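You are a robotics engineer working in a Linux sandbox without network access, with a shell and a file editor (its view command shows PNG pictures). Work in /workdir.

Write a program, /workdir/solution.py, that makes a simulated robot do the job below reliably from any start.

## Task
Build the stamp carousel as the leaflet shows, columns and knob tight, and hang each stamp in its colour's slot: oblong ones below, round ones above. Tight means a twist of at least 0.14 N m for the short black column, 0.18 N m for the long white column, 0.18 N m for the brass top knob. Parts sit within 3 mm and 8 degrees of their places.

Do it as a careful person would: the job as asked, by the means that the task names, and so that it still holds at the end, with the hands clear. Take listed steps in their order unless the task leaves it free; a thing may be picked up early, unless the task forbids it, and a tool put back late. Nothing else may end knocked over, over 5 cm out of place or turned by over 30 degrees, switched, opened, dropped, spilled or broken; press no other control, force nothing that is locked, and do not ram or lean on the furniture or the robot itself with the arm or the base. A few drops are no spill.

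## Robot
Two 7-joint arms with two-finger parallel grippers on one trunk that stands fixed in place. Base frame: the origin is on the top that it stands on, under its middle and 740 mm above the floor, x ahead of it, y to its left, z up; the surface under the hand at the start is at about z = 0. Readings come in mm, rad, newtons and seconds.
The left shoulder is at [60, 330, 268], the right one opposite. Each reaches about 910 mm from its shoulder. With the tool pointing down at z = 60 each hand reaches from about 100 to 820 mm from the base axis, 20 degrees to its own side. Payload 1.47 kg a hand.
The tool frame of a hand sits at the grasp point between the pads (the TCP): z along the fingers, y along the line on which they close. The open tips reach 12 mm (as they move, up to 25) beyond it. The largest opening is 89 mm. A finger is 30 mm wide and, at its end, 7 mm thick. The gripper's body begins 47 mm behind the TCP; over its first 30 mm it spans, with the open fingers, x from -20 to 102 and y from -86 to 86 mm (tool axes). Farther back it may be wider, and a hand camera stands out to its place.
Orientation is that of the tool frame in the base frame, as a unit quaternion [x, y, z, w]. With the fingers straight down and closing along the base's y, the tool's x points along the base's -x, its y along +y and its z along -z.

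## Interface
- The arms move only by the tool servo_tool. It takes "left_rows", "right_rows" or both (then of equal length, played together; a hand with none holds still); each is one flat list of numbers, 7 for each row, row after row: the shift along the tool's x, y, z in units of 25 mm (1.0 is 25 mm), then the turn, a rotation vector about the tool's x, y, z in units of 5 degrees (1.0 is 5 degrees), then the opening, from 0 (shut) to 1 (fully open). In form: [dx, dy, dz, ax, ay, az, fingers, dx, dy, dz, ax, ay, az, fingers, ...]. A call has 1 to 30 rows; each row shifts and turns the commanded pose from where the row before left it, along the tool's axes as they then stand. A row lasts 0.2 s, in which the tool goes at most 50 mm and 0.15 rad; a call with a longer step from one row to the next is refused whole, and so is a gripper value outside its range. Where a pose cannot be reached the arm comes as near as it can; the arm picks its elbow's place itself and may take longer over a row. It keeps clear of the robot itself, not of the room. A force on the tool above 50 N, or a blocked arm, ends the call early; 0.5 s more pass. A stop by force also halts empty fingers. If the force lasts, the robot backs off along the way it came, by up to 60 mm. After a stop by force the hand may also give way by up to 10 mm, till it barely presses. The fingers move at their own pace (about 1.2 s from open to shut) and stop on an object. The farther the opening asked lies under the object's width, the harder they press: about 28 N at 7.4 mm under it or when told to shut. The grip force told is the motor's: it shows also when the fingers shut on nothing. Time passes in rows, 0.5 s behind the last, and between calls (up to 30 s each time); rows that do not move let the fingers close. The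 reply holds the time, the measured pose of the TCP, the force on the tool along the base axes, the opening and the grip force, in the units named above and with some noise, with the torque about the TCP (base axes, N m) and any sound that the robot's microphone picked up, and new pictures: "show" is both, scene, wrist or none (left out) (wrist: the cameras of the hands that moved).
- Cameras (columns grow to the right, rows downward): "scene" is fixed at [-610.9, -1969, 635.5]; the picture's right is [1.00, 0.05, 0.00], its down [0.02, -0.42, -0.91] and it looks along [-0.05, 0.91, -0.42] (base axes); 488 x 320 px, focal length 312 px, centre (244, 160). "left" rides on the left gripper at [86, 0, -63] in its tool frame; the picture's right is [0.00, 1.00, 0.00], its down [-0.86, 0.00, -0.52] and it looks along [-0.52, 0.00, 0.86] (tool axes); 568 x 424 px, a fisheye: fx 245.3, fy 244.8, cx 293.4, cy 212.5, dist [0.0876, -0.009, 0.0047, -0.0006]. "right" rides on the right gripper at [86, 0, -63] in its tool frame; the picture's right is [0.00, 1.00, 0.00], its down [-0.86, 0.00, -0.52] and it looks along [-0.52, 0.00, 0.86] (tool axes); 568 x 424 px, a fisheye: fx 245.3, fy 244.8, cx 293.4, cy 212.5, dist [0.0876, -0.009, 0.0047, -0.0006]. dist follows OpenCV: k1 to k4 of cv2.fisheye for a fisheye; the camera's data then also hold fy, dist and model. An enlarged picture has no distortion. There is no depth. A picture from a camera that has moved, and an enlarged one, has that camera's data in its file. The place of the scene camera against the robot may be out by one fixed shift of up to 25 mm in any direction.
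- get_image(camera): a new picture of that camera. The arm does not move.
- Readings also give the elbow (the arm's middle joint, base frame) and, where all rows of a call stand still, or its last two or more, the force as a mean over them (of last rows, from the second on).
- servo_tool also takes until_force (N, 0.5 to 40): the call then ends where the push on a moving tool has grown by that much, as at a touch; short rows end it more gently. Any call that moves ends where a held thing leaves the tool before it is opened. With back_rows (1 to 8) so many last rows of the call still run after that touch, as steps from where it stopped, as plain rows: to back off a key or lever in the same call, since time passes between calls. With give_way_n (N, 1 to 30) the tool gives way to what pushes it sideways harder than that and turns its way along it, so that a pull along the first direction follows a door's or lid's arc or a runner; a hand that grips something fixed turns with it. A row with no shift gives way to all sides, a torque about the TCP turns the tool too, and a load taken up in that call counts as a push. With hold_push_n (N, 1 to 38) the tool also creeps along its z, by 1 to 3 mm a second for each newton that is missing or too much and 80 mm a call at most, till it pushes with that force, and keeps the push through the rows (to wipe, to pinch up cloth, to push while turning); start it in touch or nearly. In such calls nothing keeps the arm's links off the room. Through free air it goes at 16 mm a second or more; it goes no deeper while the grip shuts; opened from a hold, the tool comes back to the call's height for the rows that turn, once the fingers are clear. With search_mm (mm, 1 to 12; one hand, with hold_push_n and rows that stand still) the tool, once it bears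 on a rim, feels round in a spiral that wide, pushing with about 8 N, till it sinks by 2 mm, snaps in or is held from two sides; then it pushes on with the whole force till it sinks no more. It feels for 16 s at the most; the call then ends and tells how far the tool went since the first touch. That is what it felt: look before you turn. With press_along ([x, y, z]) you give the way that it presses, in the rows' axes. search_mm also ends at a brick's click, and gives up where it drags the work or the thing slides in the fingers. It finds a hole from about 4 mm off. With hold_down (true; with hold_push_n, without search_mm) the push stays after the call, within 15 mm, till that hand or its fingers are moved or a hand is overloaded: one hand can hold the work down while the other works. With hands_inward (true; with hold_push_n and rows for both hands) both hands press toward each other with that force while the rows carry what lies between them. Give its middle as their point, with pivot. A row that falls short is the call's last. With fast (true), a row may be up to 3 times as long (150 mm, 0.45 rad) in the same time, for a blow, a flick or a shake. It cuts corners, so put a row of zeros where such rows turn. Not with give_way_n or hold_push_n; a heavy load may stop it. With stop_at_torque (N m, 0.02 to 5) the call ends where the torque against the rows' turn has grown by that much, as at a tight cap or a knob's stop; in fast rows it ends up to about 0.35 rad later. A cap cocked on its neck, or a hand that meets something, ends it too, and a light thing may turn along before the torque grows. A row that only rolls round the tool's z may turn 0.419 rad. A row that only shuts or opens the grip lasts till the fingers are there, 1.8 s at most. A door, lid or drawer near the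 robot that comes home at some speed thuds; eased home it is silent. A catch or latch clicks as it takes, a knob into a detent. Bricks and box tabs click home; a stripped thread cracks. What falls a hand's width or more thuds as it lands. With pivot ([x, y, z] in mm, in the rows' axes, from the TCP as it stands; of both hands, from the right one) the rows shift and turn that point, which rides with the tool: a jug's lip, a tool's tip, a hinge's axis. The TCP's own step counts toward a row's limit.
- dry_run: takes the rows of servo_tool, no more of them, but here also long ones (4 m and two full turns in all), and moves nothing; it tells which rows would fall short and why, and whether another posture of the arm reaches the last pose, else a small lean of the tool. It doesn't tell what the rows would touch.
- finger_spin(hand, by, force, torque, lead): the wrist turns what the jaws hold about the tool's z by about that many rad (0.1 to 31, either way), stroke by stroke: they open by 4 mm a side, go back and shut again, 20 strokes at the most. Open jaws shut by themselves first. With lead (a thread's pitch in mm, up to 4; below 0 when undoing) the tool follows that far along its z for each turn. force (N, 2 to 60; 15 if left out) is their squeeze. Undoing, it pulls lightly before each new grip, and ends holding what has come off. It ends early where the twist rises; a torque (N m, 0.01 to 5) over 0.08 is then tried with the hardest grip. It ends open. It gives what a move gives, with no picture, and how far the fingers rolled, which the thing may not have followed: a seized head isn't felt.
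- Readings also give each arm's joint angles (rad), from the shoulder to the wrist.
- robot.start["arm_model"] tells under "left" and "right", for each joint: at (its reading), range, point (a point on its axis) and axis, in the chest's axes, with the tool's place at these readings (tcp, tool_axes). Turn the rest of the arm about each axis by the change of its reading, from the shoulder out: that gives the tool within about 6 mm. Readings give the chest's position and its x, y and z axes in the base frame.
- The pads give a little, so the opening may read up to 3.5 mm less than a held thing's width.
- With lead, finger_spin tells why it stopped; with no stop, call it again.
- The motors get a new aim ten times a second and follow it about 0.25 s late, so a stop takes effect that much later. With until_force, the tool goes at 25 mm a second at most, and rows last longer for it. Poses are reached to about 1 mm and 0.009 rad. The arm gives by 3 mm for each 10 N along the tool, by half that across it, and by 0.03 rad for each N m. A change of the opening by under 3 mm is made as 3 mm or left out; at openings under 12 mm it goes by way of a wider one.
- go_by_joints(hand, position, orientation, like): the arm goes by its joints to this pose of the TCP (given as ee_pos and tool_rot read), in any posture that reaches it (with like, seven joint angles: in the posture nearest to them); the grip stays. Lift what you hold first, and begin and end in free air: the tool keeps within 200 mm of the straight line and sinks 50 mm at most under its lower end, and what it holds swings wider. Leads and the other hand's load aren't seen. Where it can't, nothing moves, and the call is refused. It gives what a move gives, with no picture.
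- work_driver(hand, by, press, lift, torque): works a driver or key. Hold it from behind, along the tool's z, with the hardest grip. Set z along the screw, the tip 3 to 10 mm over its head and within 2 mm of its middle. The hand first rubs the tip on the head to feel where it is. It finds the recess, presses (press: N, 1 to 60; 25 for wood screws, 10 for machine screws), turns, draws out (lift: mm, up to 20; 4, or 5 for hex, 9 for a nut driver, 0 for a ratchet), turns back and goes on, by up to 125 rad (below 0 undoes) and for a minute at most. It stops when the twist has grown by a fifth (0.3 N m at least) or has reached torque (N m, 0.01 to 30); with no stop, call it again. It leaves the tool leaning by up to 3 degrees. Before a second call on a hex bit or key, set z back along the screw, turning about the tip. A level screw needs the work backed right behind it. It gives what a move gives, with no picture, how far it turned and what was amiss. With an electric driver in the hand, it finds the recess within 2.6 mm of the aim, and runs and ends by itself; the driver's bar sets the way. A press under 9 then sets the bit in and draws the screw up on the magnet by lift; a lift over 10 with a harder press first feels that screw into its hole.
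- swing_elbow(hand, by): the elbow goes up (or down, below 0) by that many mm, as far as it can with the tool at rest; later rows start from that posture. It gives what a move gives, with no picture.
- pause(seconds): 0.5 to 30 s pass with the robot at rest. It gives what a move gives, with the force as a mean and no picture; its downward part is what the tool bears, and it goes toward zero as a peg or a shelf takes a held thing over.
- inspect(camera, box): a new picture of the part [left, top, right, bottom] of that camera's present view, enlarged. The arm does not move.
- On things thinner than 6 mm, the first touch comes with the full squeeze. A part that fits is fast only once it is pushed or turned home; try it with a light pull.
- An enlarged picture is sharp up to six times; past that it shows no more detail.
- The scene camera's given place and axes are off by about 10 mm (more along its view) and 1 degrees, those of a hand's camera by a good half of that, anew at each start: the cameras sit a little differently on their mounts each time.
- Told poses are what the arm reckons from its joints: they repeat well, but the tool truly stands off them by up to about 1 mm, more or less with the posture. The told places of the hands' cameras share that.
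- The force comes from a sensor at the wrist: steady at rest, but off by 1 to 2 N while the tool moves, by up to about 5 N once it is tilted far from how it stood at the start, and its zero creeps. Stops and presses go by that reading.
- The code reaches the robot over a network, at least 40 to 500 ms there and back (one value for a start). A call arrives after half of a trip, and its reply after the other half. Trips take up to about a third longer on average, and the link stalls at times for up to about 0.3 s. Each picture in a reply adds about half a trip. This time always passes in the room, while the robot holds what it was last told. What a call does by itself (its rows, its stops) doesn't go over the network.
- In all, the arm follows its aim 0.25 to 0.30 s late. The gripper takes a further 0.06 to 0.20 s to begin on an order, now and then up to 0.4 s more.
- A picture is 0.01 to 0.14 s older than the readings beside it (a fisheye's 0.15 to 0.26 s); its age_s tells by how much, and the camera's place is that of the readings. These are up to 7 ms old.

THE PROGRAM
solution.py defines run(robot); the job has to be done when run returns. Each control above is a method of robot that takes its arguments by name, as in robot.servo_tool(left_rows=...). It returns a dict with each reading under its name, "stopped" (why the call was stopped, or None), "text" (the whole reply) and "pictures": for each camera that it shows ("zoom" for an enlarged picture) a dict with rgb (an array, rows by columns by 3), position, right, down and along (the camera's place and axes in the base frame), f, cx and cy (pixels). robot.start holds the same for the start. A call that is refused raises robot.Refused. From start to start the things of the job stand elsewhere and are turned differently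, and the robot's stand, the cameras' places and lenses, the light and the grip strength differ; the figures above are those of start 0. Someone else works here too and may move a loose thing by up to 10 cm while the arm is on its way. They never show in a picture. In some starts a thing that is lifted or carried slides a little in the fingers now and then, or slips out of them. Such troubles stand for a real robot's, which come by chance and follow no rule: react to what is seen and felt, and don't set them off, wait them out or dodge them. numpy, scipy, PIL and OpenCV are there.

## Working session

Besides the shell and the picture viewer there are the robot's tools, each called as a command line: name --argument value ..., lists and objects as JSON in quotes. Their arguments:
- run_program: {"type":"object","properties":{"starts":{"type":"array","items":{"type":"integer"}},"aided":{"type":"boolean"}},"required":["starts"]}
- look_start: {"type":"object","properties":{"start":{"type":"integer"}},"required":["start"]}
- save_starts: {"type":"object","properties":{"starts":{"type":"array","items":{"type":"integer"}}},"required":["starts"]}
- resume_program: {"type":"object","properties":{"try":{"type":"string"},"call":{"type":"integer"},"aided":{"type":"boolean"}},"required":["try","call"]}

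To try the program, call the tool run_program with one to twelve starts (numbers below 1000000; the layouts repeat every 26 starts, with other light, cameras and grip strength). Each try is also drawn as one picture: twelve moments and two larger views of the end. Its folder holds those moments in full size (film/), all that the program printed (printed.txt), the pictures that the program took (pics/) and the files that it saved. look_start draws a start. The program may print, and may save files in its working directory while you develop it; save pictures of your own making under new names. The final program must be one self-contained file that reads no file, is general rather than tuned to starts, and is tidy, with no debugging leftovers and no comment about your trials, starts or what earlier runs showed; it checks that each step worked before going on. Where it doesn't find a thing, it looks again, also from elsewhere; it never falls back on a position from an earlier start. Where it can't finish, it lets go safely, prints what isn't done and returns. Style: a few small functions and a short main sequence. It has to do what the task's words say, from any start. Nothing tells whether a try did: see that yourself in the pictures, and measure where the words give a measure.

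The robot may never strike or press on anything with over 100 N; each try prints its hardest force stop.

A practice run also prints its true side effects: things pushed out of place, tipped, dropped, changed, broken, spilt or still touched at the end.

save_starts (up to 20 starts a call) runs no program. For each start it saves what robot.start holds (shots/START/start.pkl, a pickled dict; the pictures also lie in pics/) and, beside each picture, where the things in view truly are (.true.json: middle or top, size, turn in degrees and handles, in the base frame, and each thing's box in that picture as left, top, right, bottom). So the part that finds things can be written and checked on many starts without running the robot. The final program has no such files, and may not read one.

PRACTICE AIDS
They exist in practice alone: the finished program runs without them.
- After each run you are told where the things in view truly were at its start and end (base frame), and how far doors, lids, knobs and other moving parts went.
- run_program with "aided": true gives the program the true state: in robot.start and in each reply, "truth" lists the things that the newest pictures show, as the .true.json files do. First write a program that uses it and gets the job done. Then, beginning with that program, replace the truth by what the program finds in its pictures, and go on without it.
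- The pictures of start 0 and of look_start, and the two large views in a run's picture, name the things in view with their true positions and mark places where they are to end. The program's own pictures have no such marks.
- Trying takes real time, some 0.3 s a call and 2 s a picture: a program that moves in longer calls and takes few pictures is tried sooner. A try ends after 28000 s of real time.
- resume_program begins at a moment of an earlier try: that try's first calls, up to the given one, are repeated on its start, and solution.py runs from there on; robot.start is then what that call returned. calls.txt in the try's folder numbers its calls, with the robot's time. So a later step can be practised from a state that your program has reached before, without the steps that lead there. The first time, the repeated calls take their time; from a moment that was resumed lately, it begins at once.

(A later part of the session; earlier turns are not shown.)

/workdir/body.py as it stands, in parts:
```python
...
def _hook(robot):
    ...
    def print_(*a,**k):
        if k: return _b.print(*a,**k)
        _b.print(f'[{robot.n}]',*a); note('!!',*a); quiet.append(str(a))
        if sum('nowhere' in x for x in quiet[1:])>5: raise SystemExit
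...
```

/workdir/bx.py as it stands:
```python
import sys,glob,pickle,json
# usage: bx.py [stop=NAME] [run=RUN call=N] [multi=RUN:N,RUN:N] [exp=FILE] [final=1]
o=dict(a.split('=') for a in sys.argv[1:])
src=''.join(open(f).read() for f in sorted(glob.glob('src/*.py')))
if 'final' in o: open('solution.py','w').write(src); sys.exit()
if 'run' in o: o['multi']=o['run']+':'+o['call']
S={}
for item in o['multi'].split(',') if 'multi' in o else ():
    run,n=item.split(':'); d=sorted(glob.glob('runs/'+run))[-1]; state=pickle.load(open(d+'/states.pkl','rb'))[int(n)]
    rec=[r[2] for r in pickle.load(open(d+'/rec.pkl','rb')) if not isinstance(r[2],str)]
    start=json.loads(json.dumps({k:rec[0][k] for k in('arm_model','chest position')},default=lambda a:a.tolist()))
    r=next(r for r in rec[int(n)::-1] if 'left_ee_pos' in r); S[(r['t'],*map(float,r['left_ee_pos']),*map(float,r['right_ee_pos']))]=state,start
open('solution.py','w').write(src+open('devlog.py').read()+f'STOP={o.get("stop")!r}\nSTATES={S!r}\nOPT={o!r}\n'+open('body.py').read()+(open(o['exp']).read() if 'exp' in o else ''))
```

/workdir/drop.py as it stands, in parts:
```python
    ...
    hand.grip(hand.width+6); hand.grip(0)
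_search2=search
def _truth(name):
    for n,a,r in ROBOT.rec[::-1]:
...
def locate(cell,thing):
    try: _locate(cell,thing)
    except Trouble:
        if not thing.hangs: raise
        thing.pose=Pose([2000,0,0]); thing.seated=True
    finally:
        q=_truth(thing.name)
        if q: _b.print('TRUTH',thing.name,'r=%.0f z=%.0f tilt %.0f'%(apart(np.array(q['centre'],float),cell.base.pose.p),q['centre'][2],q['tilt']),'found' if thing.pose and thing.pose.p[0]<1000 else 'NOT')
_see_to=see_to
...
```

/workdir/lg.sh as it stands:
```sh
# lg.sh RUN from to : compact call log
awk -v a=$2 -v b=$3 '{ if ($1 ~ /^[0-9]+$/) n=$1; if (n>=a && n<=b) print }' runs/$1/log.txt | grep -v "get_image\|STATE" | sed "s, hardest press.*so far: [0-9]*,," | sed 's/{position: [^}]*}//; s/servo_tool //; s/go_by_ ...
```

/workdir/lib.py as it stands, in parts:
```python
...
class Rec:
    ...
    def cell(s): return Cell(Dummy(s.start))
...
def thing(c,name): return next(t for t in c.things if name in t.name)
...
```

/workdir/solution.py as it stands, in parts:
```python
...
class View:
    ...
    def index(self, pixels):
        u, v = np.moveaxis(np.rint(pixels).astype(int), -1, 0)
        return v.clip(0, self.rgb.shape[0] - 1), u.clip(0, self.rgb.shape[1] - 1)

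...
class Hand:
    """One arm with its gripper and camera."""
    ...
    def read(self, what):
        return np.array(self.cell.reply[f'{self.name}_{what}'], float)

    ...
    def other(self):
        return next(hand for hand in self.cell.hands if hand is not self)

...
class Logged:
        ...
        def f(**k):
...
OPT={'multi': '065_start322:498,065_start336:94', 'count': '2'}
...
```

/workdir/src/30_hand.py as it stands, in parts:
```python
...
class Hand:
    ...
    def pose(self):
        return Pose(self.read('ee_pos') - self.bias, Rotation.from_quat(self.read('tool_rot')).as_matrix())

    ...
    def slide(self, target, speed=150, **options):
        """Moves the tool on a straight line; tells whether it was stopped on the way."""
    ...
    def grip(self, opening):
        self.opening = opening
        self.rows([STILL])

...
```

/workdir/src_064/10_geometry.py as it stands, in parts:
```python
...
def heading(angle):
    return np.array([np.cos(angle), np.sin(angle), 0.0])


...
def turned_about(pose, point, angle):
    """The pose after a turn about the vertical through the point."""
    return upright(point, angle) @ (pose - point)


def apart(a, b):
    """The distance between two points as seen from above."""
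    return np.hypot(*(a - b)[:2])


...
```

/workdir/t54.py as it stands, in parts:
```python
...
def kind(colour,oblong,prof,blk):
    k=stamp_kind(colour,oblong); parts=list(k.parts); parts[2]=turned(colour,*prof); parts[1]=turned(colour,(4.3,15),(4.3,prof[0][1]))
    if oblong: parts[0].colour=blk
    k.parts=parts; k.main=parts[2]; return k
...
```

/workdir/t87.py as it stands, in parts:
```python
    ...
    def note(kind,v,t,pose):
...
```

```bash
cd /workdir; sed -n '/== seat small disc/,/== take brass/p' runs/066_start322/log.txt | grep -v "get_image" | cut -c1-200 | head -32
```

```text
# == seat small disc left
12 1082.2 go_by_joints L {position: [406.6,273.4,345.3]} p[406.4,272.9,345.6] F[-0.3,-0.4,-0.9] T[0.05,-0.03,0.01] w31.6 dq0.01 j[0.16,-0.43,0.0,2.12,0.0,1.45,-0.17]
13 1083.8 go_by_joints L {position: [316.2,111.2,255.9]} p[315.9,111.6,255.0] F[-0.1,0.1,-1.2] T[-0.02,-0.02,0.0] w31.6 dq0.02 j[0.69,-0.48,0.02,2.41,0.01,1.2,-0.36]
# fit check_hold small disc q0.68 d[ 1.4  0.8 -1.1] w[-0.3  0.3 -0.3] at[316.1 109.8 227. ]
16 1086.8 servo_tool L {n: 1,d: [-1.3,-0.6,1.1],o: 0} p[316.3,112.8,255.3] F[-0.1,0.3,-1.3] T[-0.04,-0.01,0.0] w31.6
17 1091.2 servo_tool L {until_force: 2.5,n: 19,d: [0.1,0.3,55.0],o: 0} p[316.5,112.9,206.1] F[0.1,-0.2,0.2] T[-0.01,0.0,0.01] w31.6 stopped in row 19 (left hand): TOUCH; 
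# fit find_on_carousel small disc q0.24 d[0.2 0.1 0. ] w[ 0.   0.  -0.8] at[316.5 110.9 176. ]
# fit find_on_carousel small disc q0.60 d[-0.1 -0.1  0. ] w[ 0.  0. -0.] at[316.2 111.2 176. ]
20 1093.7 servo_tool L {n: 1,d: [-0.1,-0.0,0.0],o: 0} p[316.5,112.9,206.1] F[-0.2,0.2,0.0] T[-0.06,-0.04,0.0] w31.6
21 1095.0 servo_tool L {n: 1,d: [0.0,0.0,0.0],o: 46} p[316.5,113.0,206.1] F[-0.4,-0.2,-0.1] T[0.01,-0.06,0.0] w45.1
# == check_seat small disc
24 1097.6 servo_tool L {n: 2,d: [-0.0,0.0,-39.5],o: 46} p[316.0,113.4,245.4] F[0.2,-0.1,-0.3] T[0.01,0.02,-0.01] w45.1
# fit find_on_carousel small disc q0.56 d[-0.1  0.   0. ] w[0.  0.  0.5] at[316.3 111.3 176. ]
# == find_carousel 
25 1099.0 servo_tool L {n: 3,d: [0.2,-0.5,-74.4],o: 46} p[316.2,112.9,319.9] F[0.0,0.2,-0.1] T[-0.03,-0.01,-0.01] w45.1
26 1099.9 servo_tool R {n: 1,d: [0.0,0.0,0.0],o: 31} p[261.8,-370.1,378.8] F[0.2,0.3,-0.4] T[-0.04,0.05,-0.01] w30.8
27 1103.1 go_by_joints L {position: [316.3,111.3,320.0]} p[316.2,111.6,319.7] F[0.1,-0.1,0.0] T[0.03,0.01,0.0] w45.1 dq0.01 j[0.72,-0.49,-0.01,2.24,-0.0,1.39,-2.35]
30 1107.2 go_by_joints L {position: [316.3,111.3,320.0]} p[315.8,111.2,319.4] F[-0.1,0.2,0.0] T[-0.03,-0.02,0.0] w45.1 dq0.02 j[0.69,-0.48,0.02,2.23,0.0,1.39,-0.79]
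33 1111.4 go_by_joints L {position: [316.3,111.3,320.0]} p[316.2,111.8,320.0] F[-0.4,0.0,-0.1] T[0.0,-0.05,0.0] w45.1 dq0.01 j[0.72,-0.48,-0.01,2.23,-0.0,1.39,0.79]
36 1115.5 go_by_joints L {position: [316.3,111.3,320.0]} p[315.9,111.4,319.8] F[0.0,0.0,-0.1] T[0.0,0.0,0.0] w45.1 dq0.02 j[0.68,-0.48,0.02,2.24,0.01,1.39,2.35]
# fit settle small disc q0.65 d[-0.1  0.3  0. ] w[ 0.   0.  -0.1] at[316.2 111.6 176. ]
# fit find_carousel large disc q0.57 d[-0.  -0.6  0. ] w[ 0.   0.  -0.3] at[316.2 111.   86. ]
# fit find_carousel small disc q0.65 d[0.  0.6 0. ] w[0.  0.  0.3] at[316.2 111.6 176. ]
# STATE 38
# == take brass knob left at [111.9 174.2   0. ] open 44 hold axis [0.45, 0.0, -0.89] d 138
```

```bash
cd /workdir; cat > off.py <<'E'

# ======== experiment: misjudged holds
_check_hold=check_hold; _seen={}; _rng=np.random.default_rng(int(_time.time()))
def check_hold(cell,view,hand):
    _check_hold(cell,view,hand); t=hand.load
    if not t.hangs and apart(hand.pose.p,cell.base.pose.p)<30:
        d=float(OPT['off'])*heading(_rng.uniform(0,7)); hand.hold=hand.hold+d; ROBOT.note('OFF',t.name,d)
_check_seat=check_seat
def check_seat(cell,hand,t):
    if t.kind.is_plate and t.name not in _seen and 'twist' in OPT:
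        _seen[t.name]=1; v=hand.look(); o=hand.opening; hand.grip(0); hand.slide(turned_about(hand.pose,t.pose.p,-.12)); hand.grip(o)
        look=hand.look; hand.look=lambda:(hand.__dict__.pop('look'),v)[1]
    _check_seat(cell,hand,t)
E
python3 bx.py multi=065_start322:498,065_start336:94 count=3 exp=off.py off=2.5 twist=1
```

```text
(no output)
```

resume_program --try "065_start336" --call 94

```text
start 336: the program ran to its end; ended at 745 s after 221 calls; force stops 0; side effects: none; picture: runs/067_start336/film.png
truly, at the start (base frame, mm): large slotted disc middle [151.0, 166.0, 8.0], turned -7.0 degrees; red oblong stamp middle [396.0, -261.0, 33.0], turned 160.0 degrees; orange oblong stamp middle [460.0, 75.0, 33.0], turned -42.0 degrees; yellow oblong stamp middle [492.0, -170.0, 33.0], turned 145.0 degrees; green oblong stamp middle [487.0, -328.0, 33.0], turned 7.0 degrees; teal oblong stamp middle [405.0, 36.0, 33.0], turned 109.0 degrees; purple oblong stamp middle [441.0, -522.0, 33.0], turned 163.0 degrees; black oblong stamp middle [280.0, -375.0, 33.0], turned 4.0 degrees; small slotted disc middle [452.0, 322.0, 8.0], turned -127.0 degrees; red round stamp middle [315.0, -221.0, 33.0], turned 120.0 degrees; white round stamp middle [103.0, -499.0, 33.0], turned -118.0 degrees; green round stamp middle [349.0, -415.0, 33.0], turned 57.0 degrees; yellow round stamp middle [196.0, -626.0, 33.0], turned 28.0 degrees; blue round stamp middle [240.0, -492.0, 33.0], turned 142.0 degrees; black round stamp middle [310.0, -486.0, 33.0], turned 173.0 degrees; short black column middle [431.0, 163.0, 13.0], turned -85.0 degrees
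truly, at the end (base frame, mm): large slotted disc middle [318.0, -87.0, 94.0], turned -89.0 degrees; red oblong stamp middle [396.0, -261.0, 33.0], turned 160.0 degrees; orange oblong stamp middle [460.0, 75.0, 33.0], turned -42.0 degrees; yellow oblong stamp middle [492.0, -170.0, 33.0], turned 145.0 degrees; green oblong stamp middle [487.0, -328.0, 33.0], turned 7.0 degrees; teal oblong stamp middle [405.0, 36.0, 33.0], turned 109.0 degrees; blue oblong stamp middle [118.0, -133.0, 33.0], turned 146.0 degrees; purple oblong stamp middle [441.0, -522.0, 33.0], turned 163.0 degrees; black oblong stamp middle [280.0, -375.0, 33.0], turned 4.0 degrees; small slotted disc middle [452.0, 322.0, 8.0], turned -127.0 degrees; red round stamp middle [143.0, 11.0, 33.0], turned 175.0 degrees; white round stamp middle [103.0, -499.0, 33.0], turned -118.0 degrees; green round stamp middle [349.0, -415.0, 33.0], turned 57.0 degrees; yellow round stamp middle [196.0, -626.0, 33.0], turned 28.0 degrees; blue round stamp middle [240.0, -492.0, 33.0], turned 142.0 degrees; black round stamp middle [310.0, -486.0, 33.0], turned 173.0 degrees
truly, parts that move: first tall cupboard door turns from 0 (shut) to 90 (open) degrees: 0 at the start, 0 to 0 on the way, 0 at the end
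STOP after long white column True
```

resume_program --try "065_start322" --call 498

```text
start 322: the program ran to its end; ended at 1510 s after 174 calls; force stops 0; side effects: none; picture: runs/068_start322/film.png
truly, at the start (base frame, mm): large slotted disc middle [228.0, 511.0, 8.0], turned -36.0 degrees; red oblong stamp middle [454.0, -18.0, 33.0], turned 173.0 degrees; orange oblong stamp middle [432.0, 57.0, 33.0], turned -33.0 degrees; yellow oblong stamp middle [248.0, -94.0, 33.0], turned 2.0 degrees; green oblong stamp middle [189.0, 109.0, 33.0], turned -17.0 degrees; teal oblong stamp middle [332.0, 235.0, 33.0], turned -4.0 degrees; blue oblong stamp middle [380.0, -288.0, 33.0], turned 145.0 degrees; purple oblong stamp middle [414.0, -154.0, 33.0], turned -163.0 degrees; black oblong stamp middle [310.0, -90.0, 33.0], turned 118.0 degrees; small slotted disc middle [579.0, 540.0, 8.0], turned -1.0 degrees; red round stamp middle [442.0, -216.0, 33.0], turned 55.0 degrees; white round stamp middle [483.0, -343.0, 33.0], turned 157.0 degrees; green round stamp middle [374.0, -212.0, 33.0], turned -128.0 degrees; yellow round stamp middle [331.0, -365.0, 33.0], turned -133.0 degrees; blue round stamp middle [399.0, -87.0, 33.0], turned 118.0 degrees; black round stamp middle [459.0, -88.0, 33.0], turned -165.0 degrees
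truly, at the end (base frame, mm): large slotted disc middle [318.0, 111.0, 94.0], turned -90.0 degrees; red oblong stamp middle [317.0, 37.0, 79.0], turned 0.0 degrees; orange oblong stamp middle [370.0, 58.0, 79.0], turned 46.0 degrees; yellow oblong stamp middle [392.0, 111.0, 79.0], turned 89.0 degrees; green oblong stamp middle [370.0, 164.0, 79.0], turned 134.0 degrees; teal oblong stamp middle [319.0, 185.0, 79.0], turned 180.0 degrees; blue oblong stamp middle [266.0, 164.0, 79.0], turned -136.0 degrees; purple oblong stamp middle [244.0, 112.0, 79.0], turned -90.0 degrees; black oblong stamp middle [265.0, 60.0, 79.0], turned -45.0 degrees; small slotted disc middle [318.0, 112.0, 184.0], turned -91.0 degrees; red round stamp middle [318.0, 63.0, 169.0], turned -52.0 degrees; white round stamp middle [483.0, -343.0, 33.0], turned 157.0 degrees; green round stamp middle [374.0, -212.0, 33.0], turned -128.0 degrees; yellow round stamp middle [331.0, -365.0, 33.0], turned -133.0 degrees; blue round stamp middle [399.0, -87.0, 33.0], turned 118.0 degrees; black round stamp middle [459.0, -88.0, 33.0], turned -165.0 degrees
truly, parts that move: first tall cupboard door turns from 0 (shut) to 90 (open) degrees: 0 at the start, 0 to 0 on the way, 0 at the end
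STOP after red round stamp True
```

```bash
cd /workdir; for r in 067_start336 068_start322; do W=150 sh lg.sh $r 0 999 | grep -A14 "^# OFF" | grep -v "get_image\|go [LR] \|fit \|finger_spin\|^--" | cut -c1-150 | awk '/OFF/{k=0} k++<9'; done
```

```text
# OFF short black column [2.1 1.4 0. ]
4 172.7 R {n:1,d:[-2.1,-1.2,0.0],o:0} p[316.4,-87.8,137.4] F[0.4,0.3,-0.4] w26.1
5 174.7 R {uf:3,n:2,d:[-0.1,-0.0,36.0],o:0} p[316.3,-88.5,100.8] F[0.6,0.6,-0.2] w26.1
6 176.5 R {uf:3,n:10,d:[-0.0,0.0,15.0],o:0} p[316.3,-88.2,95.8] F[0.2,0.3,-0.1] w26.1 TOUCH6
7 178.3 R {n:6,d:[0.0,0.0,0.2],o:0,w:[0.0,-0.0,34.0]} p[316.1,-88.6,95.8] F[-0.1,0.0,0.0] w26.1
8 180.7 R {uf:3,n:9,d:[-0.0,-0.0,-8.0],o:0} p[316.0,-88.2,103.5] F[0.3,0.3,-0.6] w26.1
9 182.9 R {uf:3,n:10,d:[0.0,0.0,15.0],o:0} p[316.4,-88.1,95.7] F[0.3,0.4,0.0] w26.1 TOUCH8
10 193.0 R {hold_push_n:10,search_mm:5,,n:3,o:0} p[317.7,-88.0,91.4] F[0.9,0.1,0.0] w26.1 the right tool went since the first touch:[1.1, -0.3, -4.2] 
11 194.8 R {n:6,d:[-0.0,0.0,0.2],o:0,w:[-0.0,0.0,34.0]} p[317.6,-87.9,91.2] F[0.8,0.5,-0.3] w26.1
# OFF large disc [-0.7 -2.4  0. ]
84 414.1 R {n:1,d:[1.2,2.3,0.8],o:0,w:[0.0,-0.0,-1.0]} p[315.5,-87.0,165.6] F[0.5,0.2,-3.0] w31.2
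85 416.8 R {uf:2.5,n:19,d:[0.2,0.1,55.0],o:0} p[315.6,-87.4,140.1] F[0.4,0.7,-2.7] w30.8 TOUCH11
86 421.2 R {hold_push_n:10,search_mm:5,,n:3,o:0} p[317.5,-88.1,115.6] F[0.4,0.3,-2.3] w30.8 the right tool went since the first touch:[1.3, -1.5, -24.
89 423.4 R {n:1,d:[-0.4,-0.3,-0.2],o:0,w:[0.0,-0.0,-2.0]} p[317.9,-86.9,115.9] F[0.5,0.1,-2.5] w30.8
90 424.6 R {n:1,o:45} p[317.9,-86.9,115.9] F[0.8,0.4,0.1] w44.9
# == check_seat large disc
93 427.2 R {n:1,o:0} p[317.9,-86.9,115.9] F[0.8,0.4,0.2] w30.8
94 428.2 R {n:2,d:[-0.9,0.2,-0.1],o:0,w:[0.0,0.0,7.0]} p[317.7,-86.8,115.9] F[0.7,0.2,0.1] w30.8
# OFF large disc [ 2.5 -0.3  0. ]
124 470.1 R {n:1,d:[-2.3,0.2,0.7],o:0,w:[0.0,-1.0,0.0]} p[316.5,-89.3,165.8] F[0.6,0.1,-2.9] w31.6
125 472.9 R {uf:2.5,n:19,d:[0.6,0.0,55.0],o:0} p[316.6,-89.0,140.3] F[0.3,0.2,-2.3] w31.2 TOUCH11
126 481.5 R {hold_push_n:10,search_mm:5,,n:3,o:0} p[316.9,-87.8,115.8] F[1.3,0.2,-2.3] w30.8 the right tool went since the first touch:[-0.2, 0.7, -0.
129 483.8 R {n:1,d:[0.8,-0.1,-0.0],o:0,w:[0.0,-0.0,4.0]} p[317.9,-87.0,115.6] F[0.1,-2.9,-0.5] w30.8
130 484.9 R {n:1,o:45} p[318.1,-86.1,115.5] F[0.5,0.0,-0.3] w44.9
# == check_seat large disc
133 487.2 R {n:2,d:[0.0,0.0,-39.5],o:45} p[317.8,-85.4,155.7] F[0.6,0.4,-0.4] w44.9
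# == find_carousel 
# OFF long white column [2.  1.4 0. ]
190 577.4 R {n:1,d:[-2.0,-1.5,-0.0],o:0} p[316.3,-86.5,226.7] F[0.5,0.1,-1.0] w25.7
191 579.4 R {uf:3,n:2,d:[0.1,-0.0,36.0],o:0} p[316.2,-86.5,190.6] F[0.8,0.6,-0.9] w25.7
192 581.5 R {uf:3,n:10,d:[0.0,-0.0,15.0],o:0} p[316.3,-86.4,183.0] F[0.4,0.3,0.1] w25.7 TOUCH8
193 583.3 R {n:6,d:[0.0,0.0,0.2],o:0,w:[-0.0,-0.0,34.0]} p[316.0,-86.2,183.0] F[0.8,0.5,0.1] w25.7
194 585.7 R {uf:3,n:9,d:[-0.0,-0.0,-8.0],o:0} p[315.5,-86.5,191.2] F[0.8,0.3,-0.9] w25.7
195 587.9 R {uf:3,n:10,d:[0.1,0.0,15.0],o:0} p[316.2,-86.2,183.1] F[0.3,0.1,0.2] w25.7 TOUCH8
196 599.4 R {hold_push_n:10,search_mm:5,,n:3,o:0} p[319.3,-88.1,180.0] F[-0.1,2.9,-0.8] w25.7 the right tool went since the first touch:[2.9, -2.3, -3
197 601.1 R {n:6,d:[0.0,0.0,0.2],o:0,w:[-0.0,0.0,34.0]} p[319.3,-88.6,179.8] F[0.4,-0.2,-0.3] w25.7
# OFF small disc [-1.3 -2.1  0. ]
16 1086.7 L {n:1,d:[0.0,1.6,0.7],o:0} p[315.3,110.6,255.0] F[-0.1,0.1,-1.1] w31.6
17 1089.5 L {uf:2.5,n:19,d:[0.2,0.4,55.0],o:0} p[315.5,110.5,229.6] F[-0.5,0.3,0.1] w31.6 TOUCH11
18 1095.1 L {hold_push_n:10,search_mm:5,,n:3,o:0} p[317.2,112.7,205.3] F[-0.3,0.1,0.5] w31.6 the left tool went since the first touch:[1.6, 2.2, -24.4
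21 1097.6 L {n:1,d:[0.0,-0.0,0.0],o:0,w:[-0.0,0.0,1.0]} p[317.3,112.7,205.3] F[-0.1,-0.1,0.2] w31.6
22 1098.8 L {n:1,o:46} p[317.3,112.7,205.2] F[-0.2,0.1,0.1] w45.1
# == check_seat small disc
25 1101.6 L {n:1,o:0} p[317.3,112.7,205.2] F[-0.1,-0.1,0.3] w31.6
26 1102.7 L {n:2,d:[0.2,-0.2,0.1],o:0,w:[-0.0,0.0,7.0]} p[317.2,112.6,205.2] F[-0.2,-0.5,0.0] w31.6
# OFF small disc [0.8 2.4 0. ]
56 1144.3 L {n:1,d:[-1.3,-2.7,1.1],o:0} p[316.6,114.3,254.4] F[-0.2,-0.1,-1.5] w31.2
57 1147.2 L {uf:2.5,n:19,d:[0.4,0.4,55.0],o:0} p[316.5,114.0,230.1] F[-0.6,0.2,0.2] w31.2 TOUCH11
58 1151.7 L {hold_push_n:10,search_mm:5,,n:3,o:0} p[316.7,113.0,205.7] F[-0.1,-0.6,0.6] w30.8 the left tool went since the first touch:[-0.3, -0.9, -2
61 1154.3 L {n:1,d:[0.1,-0.1,0.0],o:0,w:[-0.0,0.0,4.0]} p[316.7,113.0,205.7] F[-0.3,0.2,0.1] w30.8
62 1155.6 L {n:1,o:45} p[316.7,113.0,205.6] F[-0.1,-0.5,-0.1] w44.4
# == check_seat small disc
65 1158.1 L {n:2,d:[-0.0,0.0,-39.5],o:45} p[316.8,113.1,244.8] F[-0.1,-0.2,-0.1] w44.4
# == find_carousel 
# OFF brass knob [ 2.4 -0.8  0. ]
115 1241.7 R {n:1,d:[-2.4,1.0,-0.0],o:0} p[318.7,109.6,277.3] F[-0.3,0.2,-1.5] w31.6
116 1243.8 R {uf:3,n:2,d:[0.0,0.0,36.0],o:0} p[318.9,109.8,241.4] F[-0.3,0.0,-1.3] w31.6
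117 1246.0 R {uf:3,n:10,d:[0.0,0.0,15.0],o:0} p[318.9,109.9,235.6] F[-0.4,-0.2,0.2] w31.6 TOUCH7
118 1247.9 R {n:6,d:[0.0,0.0,0.2],o:0,w:[0.0,0.0,34.0]} p[317.9,110.1,235.7] F[-0.6,0.0,0.3] w31.6
119 1250.4 R {uf:3,n:9,d:[0.0,0.0,-8.0],o:0} p[318.1,109.8,243.2] F[-0.3,0.2,-1.4] w31.6
120 1252.5 R {uf:3,n:10,d:[0.0,0.0,15.0],o:0} p[319.1,111.9,235.0] F[1.8,5.4,-3.4] w31.6 TOUCH7
121 1269.8 R {hold_push_n:10,search_mm:5,,n:3,o:0} p[319.4,111.7,234.8] F[-4.8,5.7,3.8] w31.6 the right tool went since the first touch:[0.3, -0.2, -0
122 1271.9 R {n:7,d:[0.0,0.0,0.2],o:0,w:[0.0,-0.0,34.0]} p[319.6,111.0,234.6] F[-4.3,4.5,5.1] w31.6
```

```bash
cd /workdir; for d in runs/065*; do tail -1 $d/log.txt | awk '{printf "%s ",$NF}'; done; echo; for d in 065_start317 065_start333 065_start322; do grep -A40 "slipped out" runs/$d/log.txt | grep "^# search\|^# ==\|^# !!" | cut -c1-140 | head -5; done; grep -B3 "slipped out" runs/065_start3{17,33,22}/log.txt | grep -v "^--" | cut -c1-220 | grep -v '!!'
```

```text
1603 1589 1732 1622 2610 1693 1778 1760 1654 1680 1745 1850 
# !! Trying again: the black round stamp slipped out of the fingers.
# == back_off 
# == locate black round stamp
# search black round stamp [ 118.6 -143.1   14.2] ax[ 0.3 -0.9 -0. ] yaw -72 lab 0.0 0.74* 0.29 0.26 0.24 0.24 0.23 0.23 0.22 0.22 0.21 0.21
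# == take black round stamp left at [ 118.6 -143.1   14.2] open 45 hold axis [-1.0, 0.0, 0.05] d -180
# !! Trying again: the short black column slipped out of the fingers.
# == back_off 
# == locate short black column
# search short black column [ 97.1 269.5  12.7] ax[ 1.  -0.2  0. ] yaw 0 lab 0.0 0.72* 0.54 0.29 0.17 0.16
# == take short black column left at [ 97.1 269.5  12.7] open 37 hold axis [-0.81, 0.0, -0.58] d -0
# !! Trying again: the teal oblong stamp slipped out of the fingers.
# == back_off 
# == locate teal oblong stamp
# search teal oblong stamp [140.  -11.9   0. ] ax[0. 0. 1.] yaw -66 lab 0.7 0.76*
# == take green oblong stamp left at [188.6 108.7   0. ] open 40 hold axis [0.0, 0.0, -1.0] d -0
runs/065_start317/log.txt-# == seat black round stamp right
runs/065_start317/log.txt-929 2363.8 go_by_joints R {position: [106.1,-96.4,353.9]} p[105.7,-96.3,353.7] F[-1.1,0.0,0.9] T[0.03,-0.16,0.0] w17.6 dq0.01 j[0.69,-0.92,0.38,2.33,0.3,1.69,-0.42]
runs/065_start317/log.txt-930 2364.7 go_by_joints R {position: [97.5,58.9,328.9]} p[105.7,-96.5,353.3] F[-0.8,0.7,1.1] T[-0.07,-0.12,0.01] w0.0 dq0.95 j[0.69,-0.92,0.38,2.33,0.3,1.69,-0.42] heard: thud stopped (right han
runs/065_start333/log.txt-# STATE 73
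runs/065_start333/log.txt-# == hand_over short black column left
runs/065_start333/log.txt-74 163.9 go_by_joints L {position: [78.9,200.7,175.2]} p[79.3,200.6,174.2] F[-0.4,0.8,0.9] T[-0.15,0.01,-0.07] w0.0 dq0.08 j[2.39,-0.84,-0.32,2.85,-0.44,1.71,-0.27] heard: thud stopped (left han
runs/065_start322/log.txt-# fit check_hold teal oblong stamp q0.75 d[0.  0.6 0. ] w[-0.  0. -4.] at[140.8 -13.8  85.2]
runs/065_start322/log.txt-126 350.5 servo_tool L {until_force: 3,n: 3,d: [0.1,0.0,63.0],o: 0} p[141.5,-13.6,91.1] F[0.0,-0.2,0.2] T[0.02,-0.01,0.0] w19.2
runs/065_start322/log.txt-127 351.1 servo_tool L {until_force: 3,n: 15,d: [0.0,0.0,28.0],o: 0} p[141.5,-13.3,90.1] F[-0.2,0.0,0.1] T[-0.02,-0.03,0.0] w0.0 stopped in row 1 (left hand): the held thing left the tool; the c
```

```bash
cd /workdir; python3 - <<'E'
s=open('drop.py').read()
tail=s[s.index('_search2=search'):].replace('_search2=search\n','')
open('drop2.py','w').write('''
# ======== experiment: let things go at random moments
_dropped={}; _rng=np.random.default_rng(int(_time.time()*1000)%100000)
def _maybe(f,weight):
    def g(hand,*a,**k):
        out=f(hand,*a,**k); t=hand.load
        if t and t is not hand.other.load and t is not hand.cell.base and not _dropped.get(t.name) and _sys._getframe(1).f_code.co_name not in('set_right','ease','holds_twist') and _rng.random()<weight*float(OPT['p'])*(1 if t.hangs else 2.5):
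            _dropped[t.name]=1; _b.print('DROP',t.name,_sys._getframe(1).f_code.co_name,'z%.0f r%.0f'%((hand.pose@hand.hold).p[2],apart(hand.pose.p,hand.cell.base.pose.p)),end=' '); ROBOT.note('DROP',t.name)
            hand.grip(hand.width+6); hand.grip(0)
        return out
    return g
Hand.swing=_maybe(Hand.swing,2); Hand.slide=_maybe(Hand.slide,.7)
'''+tail.replace("_b.print('TRUTH',thing.name,","_b.print('TRUTH',"))
s=open('body.py').read()
s=s.replace("        _b.print(f'[{robot.n}]',*a);","        'slipped' in a[0] and 'exp' in OPT or _b.print(f'[{robot.n}]',*[str(x).replace('Trying again: the ','') for x in a]);")
open('body.py','w').write(s)
E
python3 bx.py exp=drop2.py p=0.035; python3 -c "import ast;ast.parse(open('solution.py').read())"
```

```text
(no output)
```

run_program --starts '[29,32,33,35,38,40]' --aided true

```text
start 29: the program ran to its end; ended at 1471 s after 739 calls; force stops 0; side effects: none; picture: runs/069_start29/film.png
truly, at the start (base frame, mm): large slotted disc middle [280.0, 373.0, 8.0], turned 74.0 degrees; red oblong stamp middle [361.0, -93.0, 33.0], turned -75.0 degrees; orange oblong stamp middle [268.0, -167.0, 33.0], turned 162.0 degrees; yellow oblong stamp middle [319.0, -413.0, 33.0], turned 85.0 degrees; green oblong stamp middle [340.0, -312.0, 33.0], turned 104.0 degrees; teal oblong stamp middle [493.0, 58.0, 33.0], turned 85.0 degrees; blue oblong stamp middle [442.0, 8.0, 33.0], turned -5.0 degrees; purple oblong stamp middle [112.0, -54.0, 33.0], turned 121.0 degrees; black oblong stamp middle [363.0, -209.0, 33.0], turned -56.0 degrees; small slotted disc middle [482.0, 594.0, 8.0], turned -73.0 degrees; red round stamp middle [458.0, -341.0, 33.0], turned -102.0 degrees; white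 round stamp middle [504.0, -135.0, 33.0], turned -171.0 degrees; green round stamp middle [294.0, -102.0, 33.0], turned -175.0 degrees; yellow round stamp middle [295.0, -21.0, 33.0], turned -68.0 degrees; blue round stamp middle [163.0, 152.0, 33.0], turned -87.0 degrees; black round stamp middle [118.0, 84.0, 33.0], turned 179.0 degrees
truly, at the end (base frame, mm): large slotted disc middle [322.0, 103.0, 110.0], turned -109.0 degrees; red oblong stamp middle [355.0, -95.0, 33.0], turned -66.0 degrees; orange oblong stamp middle [268.0, -167.0, 33.0], turned 162.0 degrees; yellow oblong stamp middle [319.0, -413.0, 33.0], turned 85.0 degrees; green oblong stamp middle [340.0, -312.0, 33.0], turned 104.0 degrees; teal oblong stamp middle [493.0, 58.0, 33.0], turned 85.0 degrees; blue oblong stamp middle [450.0, -6.0, 33.0], turned 30.0 degrees; purple oblong stamp middle [112.0, -54.0, 33.0], turned 121.0 degrees; black oblong stamp middle [363.0, -209.0, 33.0], turned -56.0 degrees; small slotted disc middle [482.0, 594.0, 8.0], turned -73.0 degrees; red round stamp middle [458.0, -341.0, 33.0], turned -102.0 degrees; white round stamp middle [504.0, -135.0, 33.0], turned -171.0 degrees; green round stamp middle [294.0, -102.0, 33.0], turned -175.0 degrees; yellow round stamp middle [218.0, -64.0, 33.0], turned -61.0 degrees; blue round stamp middle [163.0, 152.0, 33.0], turned -87.0 degrees; black round stamp middle [118.0, 84.0, 33.0], turned 179.0 degrees
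truly, parts that move: first tall cupboard door turns from 0 (shut) to 90 (open) degrees: 0 at the start, 0 to 0 on the way, 0 at the end
DROP short black column travel z147 r212 TRUTH r=258 z=13 tilt 90 found
TRUTH r=264 z=8 tilt 0 found
DROP large disc travel z136 r4 TRUTH r=10 z=110 tilt 63 NOT
[322] large disc is nowhere to be seen.
TRUTH r=10 z=110 tilt 63 NOT
[404] large disc is nowhere to be seen.
TRUTH r=10 z=110 tilt 63 NOT
[487] large disc is nowhere to be seen.
TRUTH r=10 z=110 tilt 63 NOT
[569] large disc is nowhere to be seen.
TRUTH r=10 z=110 tilt 63 NOT
[654] large disc is nowhere to be seen.
TRUTH r=10 z=110 tilt 63 NOT
[739] large disc is nowhere to be seen.

start 32: the program ran to its end; ended at 1913 s after 984 calls; force stops 0; side effects: none; picture: runs/069_start32/film.png
truly, at the start (base frame, mm): large slotted disc middle [274.0, 339.0, 8.0], turned -109.0 degrees; red oblong stamp middle [385.0, -110.0, 33.0], turned -168.0 degrees; orange oblong stamp middle [426.0, -229.0, 33.0], turned -83.0 degrees; yellow oblong stamp middle [127.0, -88.0, 33.0], turned 14.0 degrees; green oblong stamp middle [368.0, -189.0, 33.0], turned 61.0 degrees; teal oblong stamp middle [469.0, -80.0, 33.0], turned -73.0 degrees; blue oblong stamp middle [314.0, -352.0, 33.0], turned -30.0 degrees; purple oblong stamp middle [195.0, -176.0, 33.0], turned -89.0 degrees; black oblong stamp middle [406.0, -313.0, 33.0], turned -95.0 degrees; small slotted disc middle [560.0, 346.0, 8.0], turned 94.0 degrees; red round stamp middle [299.0, -415.0, 33.0], turned 87.0 degrees; white round stamp middle [293.0, -296.0, 33.0], turned -9.0 degrees; green round stamp middle [497.0, -396.0, 33.0], turned -51.0 degrees; yellow round stamp middle [425.0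, -386.0, 33.0], turned 41.0 degrees; blue round stamp middle [216.0, -320.0, 33.0], turned 35.0 degrees; black round stamp middle [242.0, -135.0, 33.0], turned 56.0 degrees
truly, at the end (base frame, mm): large slotted disc middle [318.0, 11.0, 94.0], turned -91.0 degrees; red oblong stamp middle [316.0, -63.0, 79.0], turned 0.0 degrees; orange oblong stamp middle [369.0, -42.0, 79.0], turned 45.0 degrees; yellow oblong stamp middle [392.0, 9.0, 79.0], turned 88.0 degrees; green oblong stamp middle [371.0, 62.0, 79.0], turned 131.0 degrees; teal oblong stamp middle [320.0, 86.0, 79.0], turned 179.0 degrees; blue oblong stamp middle [267.0, 65.0, 79.0], turned -137.0 degrees; purple oblong stamp middle [243.0, 14.0, 79.0], turned -91.0 degrees; black oblong stamp middle [263.0, -40.0, 79.0], turned -47.0 degrees; small slotted disc middle [318.0, 11.0, 184.0], turned -92.0 degrees; red round stamp middle [317.0, -38.0, 169.0], turned 16.0 degrees; white round stamp middle [360.0, -14.0, 169.0], turned -33.0 degrees; green round stamp middle [361.0, 35.0, 169.0], turned -1.0 degrees; yellow round stamp middle [320.0, 61.0, 169.0], turned 137.0 degrees; blue round stamp middle [275.0, 37.0, 169.0], turned 176.0 degrees; black round stamp middle [275.0, -13.0, 169.0], turned -141.0 degrees
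truly, parts that move: first tall cupboard door turns from 0 (shut) to 90 (open) degrees: 0 at the start, 0 to 0 on the way, 0 at the end
DROP short black column travel z150 r222 TRUTH r=291 z=13 tilt 90 found
[188] large disc is not where it was.
DROP long white column travel z150 r221 TRUTH r=290 z=13 tilt 90 found
DROP yellow oblong stamp hang z61 r74 TRUTH r=76 z=79 tilt 0 found
[423] fingers touched something on their way to the yellow oblong stamp.
[430] fingers touched something on their way to the yellow oblong stamp.
DROP green oblong stamp travel z92 r108 TRUTH r=157 z=17 tilt 103 found
DROP purple oblong stamp hang z46 r75 DROP brass knob screw_on z199 r1 DROP blue round stamp travel z376 r166 TRUTH r=215 z=33 tilt 0 found
[984] The carousel is built and all stamps hang in their slots.

start 33: the program ran to its end; ended at 2163 s after 1089 calls; force stops 0; side effects: none; picture: runs/069_start33/film.png
truly, at the start (base frame, mm): large slotted disc middle [257.0, 354.0, 8.0], turned 84.0 degrees; red oblong stamp middle [430.0, -187.0, 33.0], turned -13.0 degrees; orange oblong stamp middle [194.0, 87.0, 33.0], turned 25.0 degrees; yellow oblong stamp middle [246.0, -180.0, 33.0], turned -168.0 degrees; green oblong stamp middle [167.0, -26.0, 33.0], turned 60.0 degrees; teal oblong stamp middle [407.0, -381.0, 33.0], turned 60.0 degrees; blue oblong stamp middle [122.0, -171.0, 33.0], turned -80.0 degrees; purple oblong stamp middle [213.0, -99.0, 33.0], turned -13.0 degrees; black oblong stamp middle [421.0, -468.0, 33.0], turned -19.0 degrees; small slotted disc middle [535.0, 352.0, 8.0], turned -98.0 degrees; red round stamp middle [340.0, -368.0, 33.0], turned 26.0 degrees; white round stamp middle [192.0, -433.0, 33.0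], turned -32.0 degrees; green round stamp middle [268.0, -273.0, 33.0], turned 70.0 degrees; yellow round stamp middle [468.0, -72.0, 33.0], turned -145.0 degrees; blue round stamp middle [199.0, -255.0, 33.0], turned -146.0 degrees; black round stamp middle [429.0, -319.0, 33.0], turned 55.0 degrees
truly, at the end (base frame, mm): large slotted disc middle [318.0, 13.0, 94.0], turned -92.0 degrees; red oblong stamp middle [315.0, -61.0, 79.0], turned -2.0 degrees; orange oblong stamp middle [369.0, -42.0, 79.0], turned 42.0 degrees; yellow oblong stamp middle [392.0, 10.0, 79.0], turned 88.0 degrees; green oblong stamp middle [372.0, 64.0, 79.0], turned 133.0 degrees; teal oblong stamp middle [320.0, 87.0, 79.0], turned 179.0 degrees; blue oblong stamp middle [267.0, 68.0, 79.0], turned -138.0 degrees; purple oblong stamp middle [243.0, 17.0, 79.0], turned -92.0 degrees; black oblong stamp middle [264.0, -37.0, 79.0], turned -48.0 degrees; small slotted disc middle [318.0, 13.0, 184.0], turned -93.0 degrees; red round stamp middle [314.0, -36.0, 169.0], turned -59.0 degrees; white round stamp middle [359.0, -14.0, 169.0], turned -151.0 degrees; green round stamp middle [362.0, 35.0, 169.0], turned 179.0 degrees; yellow round stamp middle [320.0, 62.0, 169.0], turned -73.0 degrees; blue round stamp middle [275.0, 39.0, 169.0], turned 137.0 degrees; black round stamp middle [274.0, -10.0, 169.0], turned -130.0 degrees
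truly, parts that move: first tall cupboard door turns from 0 (shut) to 90 (open) degrees: 0 at the start, 0 to 0 on the way, 0 at the end
DROP short black column travel z151 r211 TRUTH r=95 z=15 tilt 87 found
DROP large disc travel z136 r1 TRUTH r=2 z=94 tilt 0 found
DROP long white column travel z152 r1 TRUTH r=1 z=156 tilt 0 found
[452] green oblong stamp does not seem to sit right.
TRUTH r=76 z=79 tilt 0 found
DROP brass knob travel z242 r1 DROP white round stamp hang z150 r52 TRUTH r=53 z=169 tilt 0 found
DROP blue round stamp travel z235 r76 TRUTH r=204 z=12 tilt 93 found
TRUTH r=114 z=12 tilt 93 found
[1087] The carousel is built and all stamps hang in their slots.

start 35: the program ran to its end; ended at 2739 s after 1229 calls; force stops 0; side effects: none; picture: runs/069_start35/film.png
truly, at the start (base frame, mm): large slotted disc middle [245.0, 420.0, 8.0], turned 171.0 degrees; red oblong stamp middle [428.0, -188.0, 33.0], turned 158.0 degrees; orange oblong stamp middle [261.0, -17.0, 33.0], turned 31.0 degrees; yellow oblong stamp middle [477.0, -19.0, 33.0], turned -142.0 degrees; green oblong stamp middle [347.0, -148.0, 33.0], turned -97.0 degrees; teal oblong stamp middle [421.0, 254.0, 33.0], turned 168.0 degrees; blue oblong stamp middle [448.0, 195.0, 33.0], turned 87.0 degrees; purple oblong stamp middle [257.0, -148.0, 33.0], turned 85.0 degrees; black oblong stamp middle [180.0, -43.0, 33.0], turned 24.0 degrees; small slotted disc middle [514.0, 449.0, 8.0], turned -140.0 degrees; red round stamp middle [271.0, -221.0, 33.0], turned -20.0 degrees; white round stamp middle [487.0, -222.0, 33.0], turned -121.0 degrees; green round stamp middle [319.0, 2.0, 33.0], turned 18.0 degrees; yellow round stamp middle [201.0, -337.0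, 33.0], turned 146.0 degrees; blue round stamp middle [326.0, -78.0, 33.0], turned -116.0 degrees; black round stamp middle [64.0, -129.0, 33.0], turned 92.0 degrees
truly, at the end (base frame, mm): large slotted disc middle [319.0, 111.0, 94.0], turned -91.0 degrees; red oblong stamp middle [317.0, 37.0, 79.0], turned -1.0 degrees; orange oblong stamp middle [369.0, 57.0, 79.0], turned 41.0 degrees; yellow oblong stamp middle [393.0, 109.0, 79.0], turned 89.0 degrees; green oblong stamp middle [372.0, 163.0, 79.0], turned 133.0 degrees; teal oblong stamp middle [321.0, 186.0, 79.0], turned 178.0 degrees; blue oblong stamp middle [363.0, 110.0, 104.0], turned -149.0 degrees; purple oblong stamp middle [245.0, 113.0, 79.0], turned -91.0 degrees; black oblong stamp middle [265.0, 61.0, 79.0], turned -47.0 degrees; small slotted disc middle [319.0, 112.0, 184.0], turned -92.0 degrees; red round stamp middle [317.0, 63.0, 169.0], turned -139.0 degrees; white round stamp middle [360.0, 85.0, 169.0], turned -24.0 degrees; green round stamp middle [363.0, 134.0, 169.0], turned 45.0 degrees; yellow round stamp middle [321.0, 161.0, 169.0], turned -78.0 degrees; blue round stamp middle [277.0, 138.0, 169.0], turned 6.0 degrees; black round stamp middle [275.0, 88.0, 169.0], turned 43.0 degrees
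[67] short black column is not where it was.
DROP short black column screw_on z26 r2 DROP large disc travel z273 r201 TRUTH r=201 z=8 tilt 0 found
[217] long white column is not where it was.
DROP long white column take z98 r144 DROP blue oblong stamp travel z179 r56 TRUTH r=44 z=104 tilt 96 found
[500] Trying again: no hand gets at the blue oblong stamp.
TRUTH r=44 z=104 tilt 96 found
[513] Trying again: no hand gets at the blue oblong stamp.
TRUTH r=44 z=104 tilt 96 found
[526] Trying again: no hand gets at the blue oblong stamp.
TRUTH r=44 z=104 tilt 96 found
[539] Trying again: no hand gets at the blue oblong stamp.
TRUTH r=44 z=104 tilt 96 found
[564] Trying again: no hand gets at the blue oblong stamp.
TRUTH r=44 z=104 tilt 96 found
[577] Trying again: no hand gets at the blue oblong stamp.
TRUTH r=44 z=104 tilt 96 found
[590] Trying again: no hand gets at the blue oblong stamp.
TRUTH r=44 z=104 tilt 96 found
[603] Trying again: no hand gets at the blue oblong stamp.
TRUTH r=44 z=104 tilt 96 found
[616] Trying again: no hand gets at the blue oblong stamp.
TRUTH r=44 z=104 tilt 96 found
[629] Trying again: no hand gets at the blue oblong stamp.
TRUTH r=44 z=104 tilt 96 found
[642] Trying again: no hand gets at the blue oblong stamp.
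TRUTH r=44 z=104 tilt 96 found
[655] Trying again: no hand gets at the blue oblong stamp.
TRUTH r=44 z=104 tilt 96 found
[668] Trying again: no hand gets at the blue oblong stamp.
TRUTH r=44 z=104 tilt 96 found
[681] Trying again: no hand gets at the blue oblong stamp.
GAVE UP blue oblong stamp
DROP white round stamp hang z150 r87 TRUTH r=160 z=12 tilt 93 found
DROP green round stamp travel z181 r88 TRUTH r=86 z=123 tilt 0 found
[1029] Trying again: there is no free way for the left arm.
[1030] Trying again: there is no free way for the left arm.
[1031] Trying again: there is no free way for the left arm.
[1229] The carousel is built and all stamps hang in their slots.

start 38: the program ran to its end; ended at 2170 s after 1086 calls; force stops 0; side effects: none; picture: runs/069_start38/film.png
truly, at the start (base frame, mm): large slotted disc middle [255.0, 349.0, 8.0], turned 62.0 degrees; red oblong stamp middle [382.0, -353.0, 33.0], turned -14.0 degrees; orange oblong stamp middle [402.0, -215.0, 33.0], turned 27.0 degrees; yellow oblong stamp middle [129.0, -77.0, 33.0], turned -135.0 degrees; green oblong stamp middle [271.0, -332.0, 33.0], turned 178.0 degrees; teal oblong stamp middle [261.0, -272.0, 33.0], turned -106.0 degrees; blue oblong stamp middle [184.0, -8.0, 33.0], turned -87.0 degrees; purple oblong stamp middle [148.0, -160.0, 33.0], turned -58.0 degrees; black oblong stamp middle [351.0, -288.0, 33.0], turned -70.0 degrees; small slotted disc middle [515.0, 457.0, 8.0], turned -155.0 degrees; red round stamp middle [337.0, -465.0, 33.0], turned -97.0 degrees; white round stamp middle [240.0, -438.0, 33.0], turned -1.0 degrees; green round stamp middle [441.0, -365.0, 33.0], turned -84.0 degrees; yellow round stamp middle [397.0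, -474.0, 33.0], turned 100.0 degrees; blue round stamp middle [459.0, -85.0, 33.0], turned 72.0 degrees; black round stamp middle [496.0, -216.0, 33.0], turned 83.0 degrees
truly, at the end (base frame, mm): large slotted disc middle [318.0, 13.0, 94.0], turned -90.0 degrees; red oblong stamp middle [318.0, -62.0, 79.0], turned -1.0 degrees; orange oblong stamp middle [370.0, -41.0, 79.0], turned 44.0 degrees; yellow oblong stamp middle [392.0, 12.0, 79.0], turned 90.0 degrees; green oblong stamp middle [371.0, 64.0, 79.0], turned 134.0 degrees; teal oblong stamp middle [319.0, 86.0, 79.0], turned 179.0 degrees; blue oblong stamp middle [265.0, 65.0, 79.0], turned -136.0 degrees; purple oblong stamp middle [243.0, 14.0, 79.0], turned -89.0 degrees; black oblong stamp middle [266.0, -40.0, 79.0], turned -45.0 degrees; small slotted disc middle [318.0, 12.0, 184.0], turned -87.0 degrees; red round stamp middle [321.0, -38.0, 169.0], turned -78.0 degrees; white round stamp middle [362.0, -13.0, 169.0], turned 124.0 degrees; green round stamp middle [359.0, 38.0, 169.0], turned -32.0 degrees; yellow round stamp middle [317.0, 62.0, 169.0], turned -136.0 degrees; blue round stamp middle [274.0, 34.0, 169.0], turned -150.0 degrees; black round stamp middle [277.0, -16.0, 169.0], turned -62.0 degrees
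truly, parts that move: first tall cupboard door turns from 0 (shut) to 90 (open) degrees: 0 at the start, 0 to 0 on the way, 0 at the end
DROP long white column travel z136 r141 TRUTH r=115 z=13 tilt 90 found
DROP orange oblong stamp hang z60 r109 TRUTH r=131 z=17 tilt 103 found
[336] fingers touched something on their way to the orange oblong stamp.
[395] orange oblong stamp is not where it was.
TRUTH r=182 z=11 tilt 89 found
DROP blue oblong stamp hang z60 r74 TRUTH r=77 z=79 tilt 0 found
TRUTH r=244 z=8 tilt 0 found
DROP brass knob take z85 r145 DROP red round stamp travel z180 r87 TRUTH r=171 z=12 tilt 93 found
TRUTH r=49 z=169 tilt 0 found
DROP yellow round stamp hang z151 r48 TRUTH r=51 z=169 tilt 0 found
[1083] The carousel is built and all stamps hang in their slots.

start 40: the program ran to its end; ended at 2081 s after 931 calls; force stops 0; side effects: none; picture: runs/069_start40/film.png
truly, at the start (base frame, mm): large slotted disc middle [224.0, 395.0, 8.0], turned 90.0 degrees; red oblong stamp middle [90.0, -438.0, 33.0], turned -9.0 degrees; orange oblong stamp middle [386.0, -164.0, 33.0], turned -76.0 degrees; yellow oblong stamp middle [329.0, -126.0, 33.0], turned 0.0 degrees; green oblong stamp middle [320.0, 127.0, 33.0], turned 110.0 degrees; teal oblong stamp middle [95.0, -21.0, 33.0], turned -34.0 degrees; blue oblong stamp middle [224.0, -365.0, 33.0], turned -115.0 degrees; purple oblong stamp middle [469.0, -168.0, 33.0], turned -151.0 degrees; black oblong stamp middle [531.0, -321.0, 33.0], turned 76.0 degrees; small slotted disc middle [577.0, 378.0, 8.0], turned 146.0 degrees; red round stamp middle [439.0, -386.0, 33.0], turned -90.0 degrees; white round stamp middle [205.0, -293.0, 33.0], turned 47.0 degrees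; green round stamp middle [310.0, -356.0, 33.0], turned 99.0 degrees; yellow round stamp middle [116.0, -104.0, 33.0], turned -124.0 degrees; blue round stamp middle [367.0, -379.0, 33.0], turned -11.0 degrees; black round stamp middle [291.0, -241.0, 33.0], turned -164.0 degrees
truly, at the end (base frame, mm): large slotted disc middle [318.0, 12.0, 95.0], turned -89.0 degrees; red oblong stamp middle [90.0, -438.0, 33.0], turned -9.0 degrees; yellow oblong stamp middle [396.0, 165.0, 11.0], turned 30.0 degrees; green oblong stamp middle [317.0, 236.0, 33.0], turned 70.0 degrees; teal oblong stamp middle [95.0, -21.0, 33.0], turned -34.0 degrees; blue oblong stamp middle [224.0, -365.0, 33.0], turned -115.0 degrees; purple oblong stamp middle [469.0, -168.0, 33.0], turned -151.0 degrees; black oblong stamp middle [531.0, -321.0, 33.0], turned 76.0 degrees; small slotted disc middle [577.0, 378.0, 8.0], turned 146.0 degrees; red round stamp middle [439.0, -386.0, 33.0], turned -90.0 degrees; white round stamp middle [205.0, -293.0, 33.0], turned 47.0 degrees; green round stamp middle [310.0, -356.0, 33.0], turned 99.0 degrees; yellow round stamp middle [116.0, -104.0, 33.0], turned -124.0 degrees; blue round stamp middle [367.0, -379.0, 33.0], turned -11.0 degrees; black round stamp middle [291.0, -241.0, 33.0], turned -164.0 degrees; long white column middle [320.0, -71.0, 95.0], turned -168.0 degrees
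truly, parts that move: first tall cupboard door turns from 0 (shut) to 90 (open) degrees: 0 at the start, 0 to 0 on the way, 0 at the end
DROP short black column travel z74 r0 TRUTH r=1 z=72 tilt 0 found
DROP yellow oblong stamp travel z86 r195 TRUTH r=173 z=11 tilt 89 found
DROP long white column screw_on z109 r0 TRUTH r=82 z=95 tilt 99 NOT
[381] long white column is nowhere to be seen.
TRUTH r=82 z=95 tilt 99 NOT
[495] long white column is nowhere to be seen.
TRUTH r=82 z=95 tilt 99 NOT
[605] long white column is nowhere to be seen.
TRUTH r=82 z=95 tilt 99 NOT
[711] long white column is nowhere to be seen.
TRUTH r=82 z=95 tilt 99 NOT
[821] long white column is nowhere to be seen.
TRUTH r=82 z=95 tilt 99 NOT
[931] long white column is nowhere to be seen.
```

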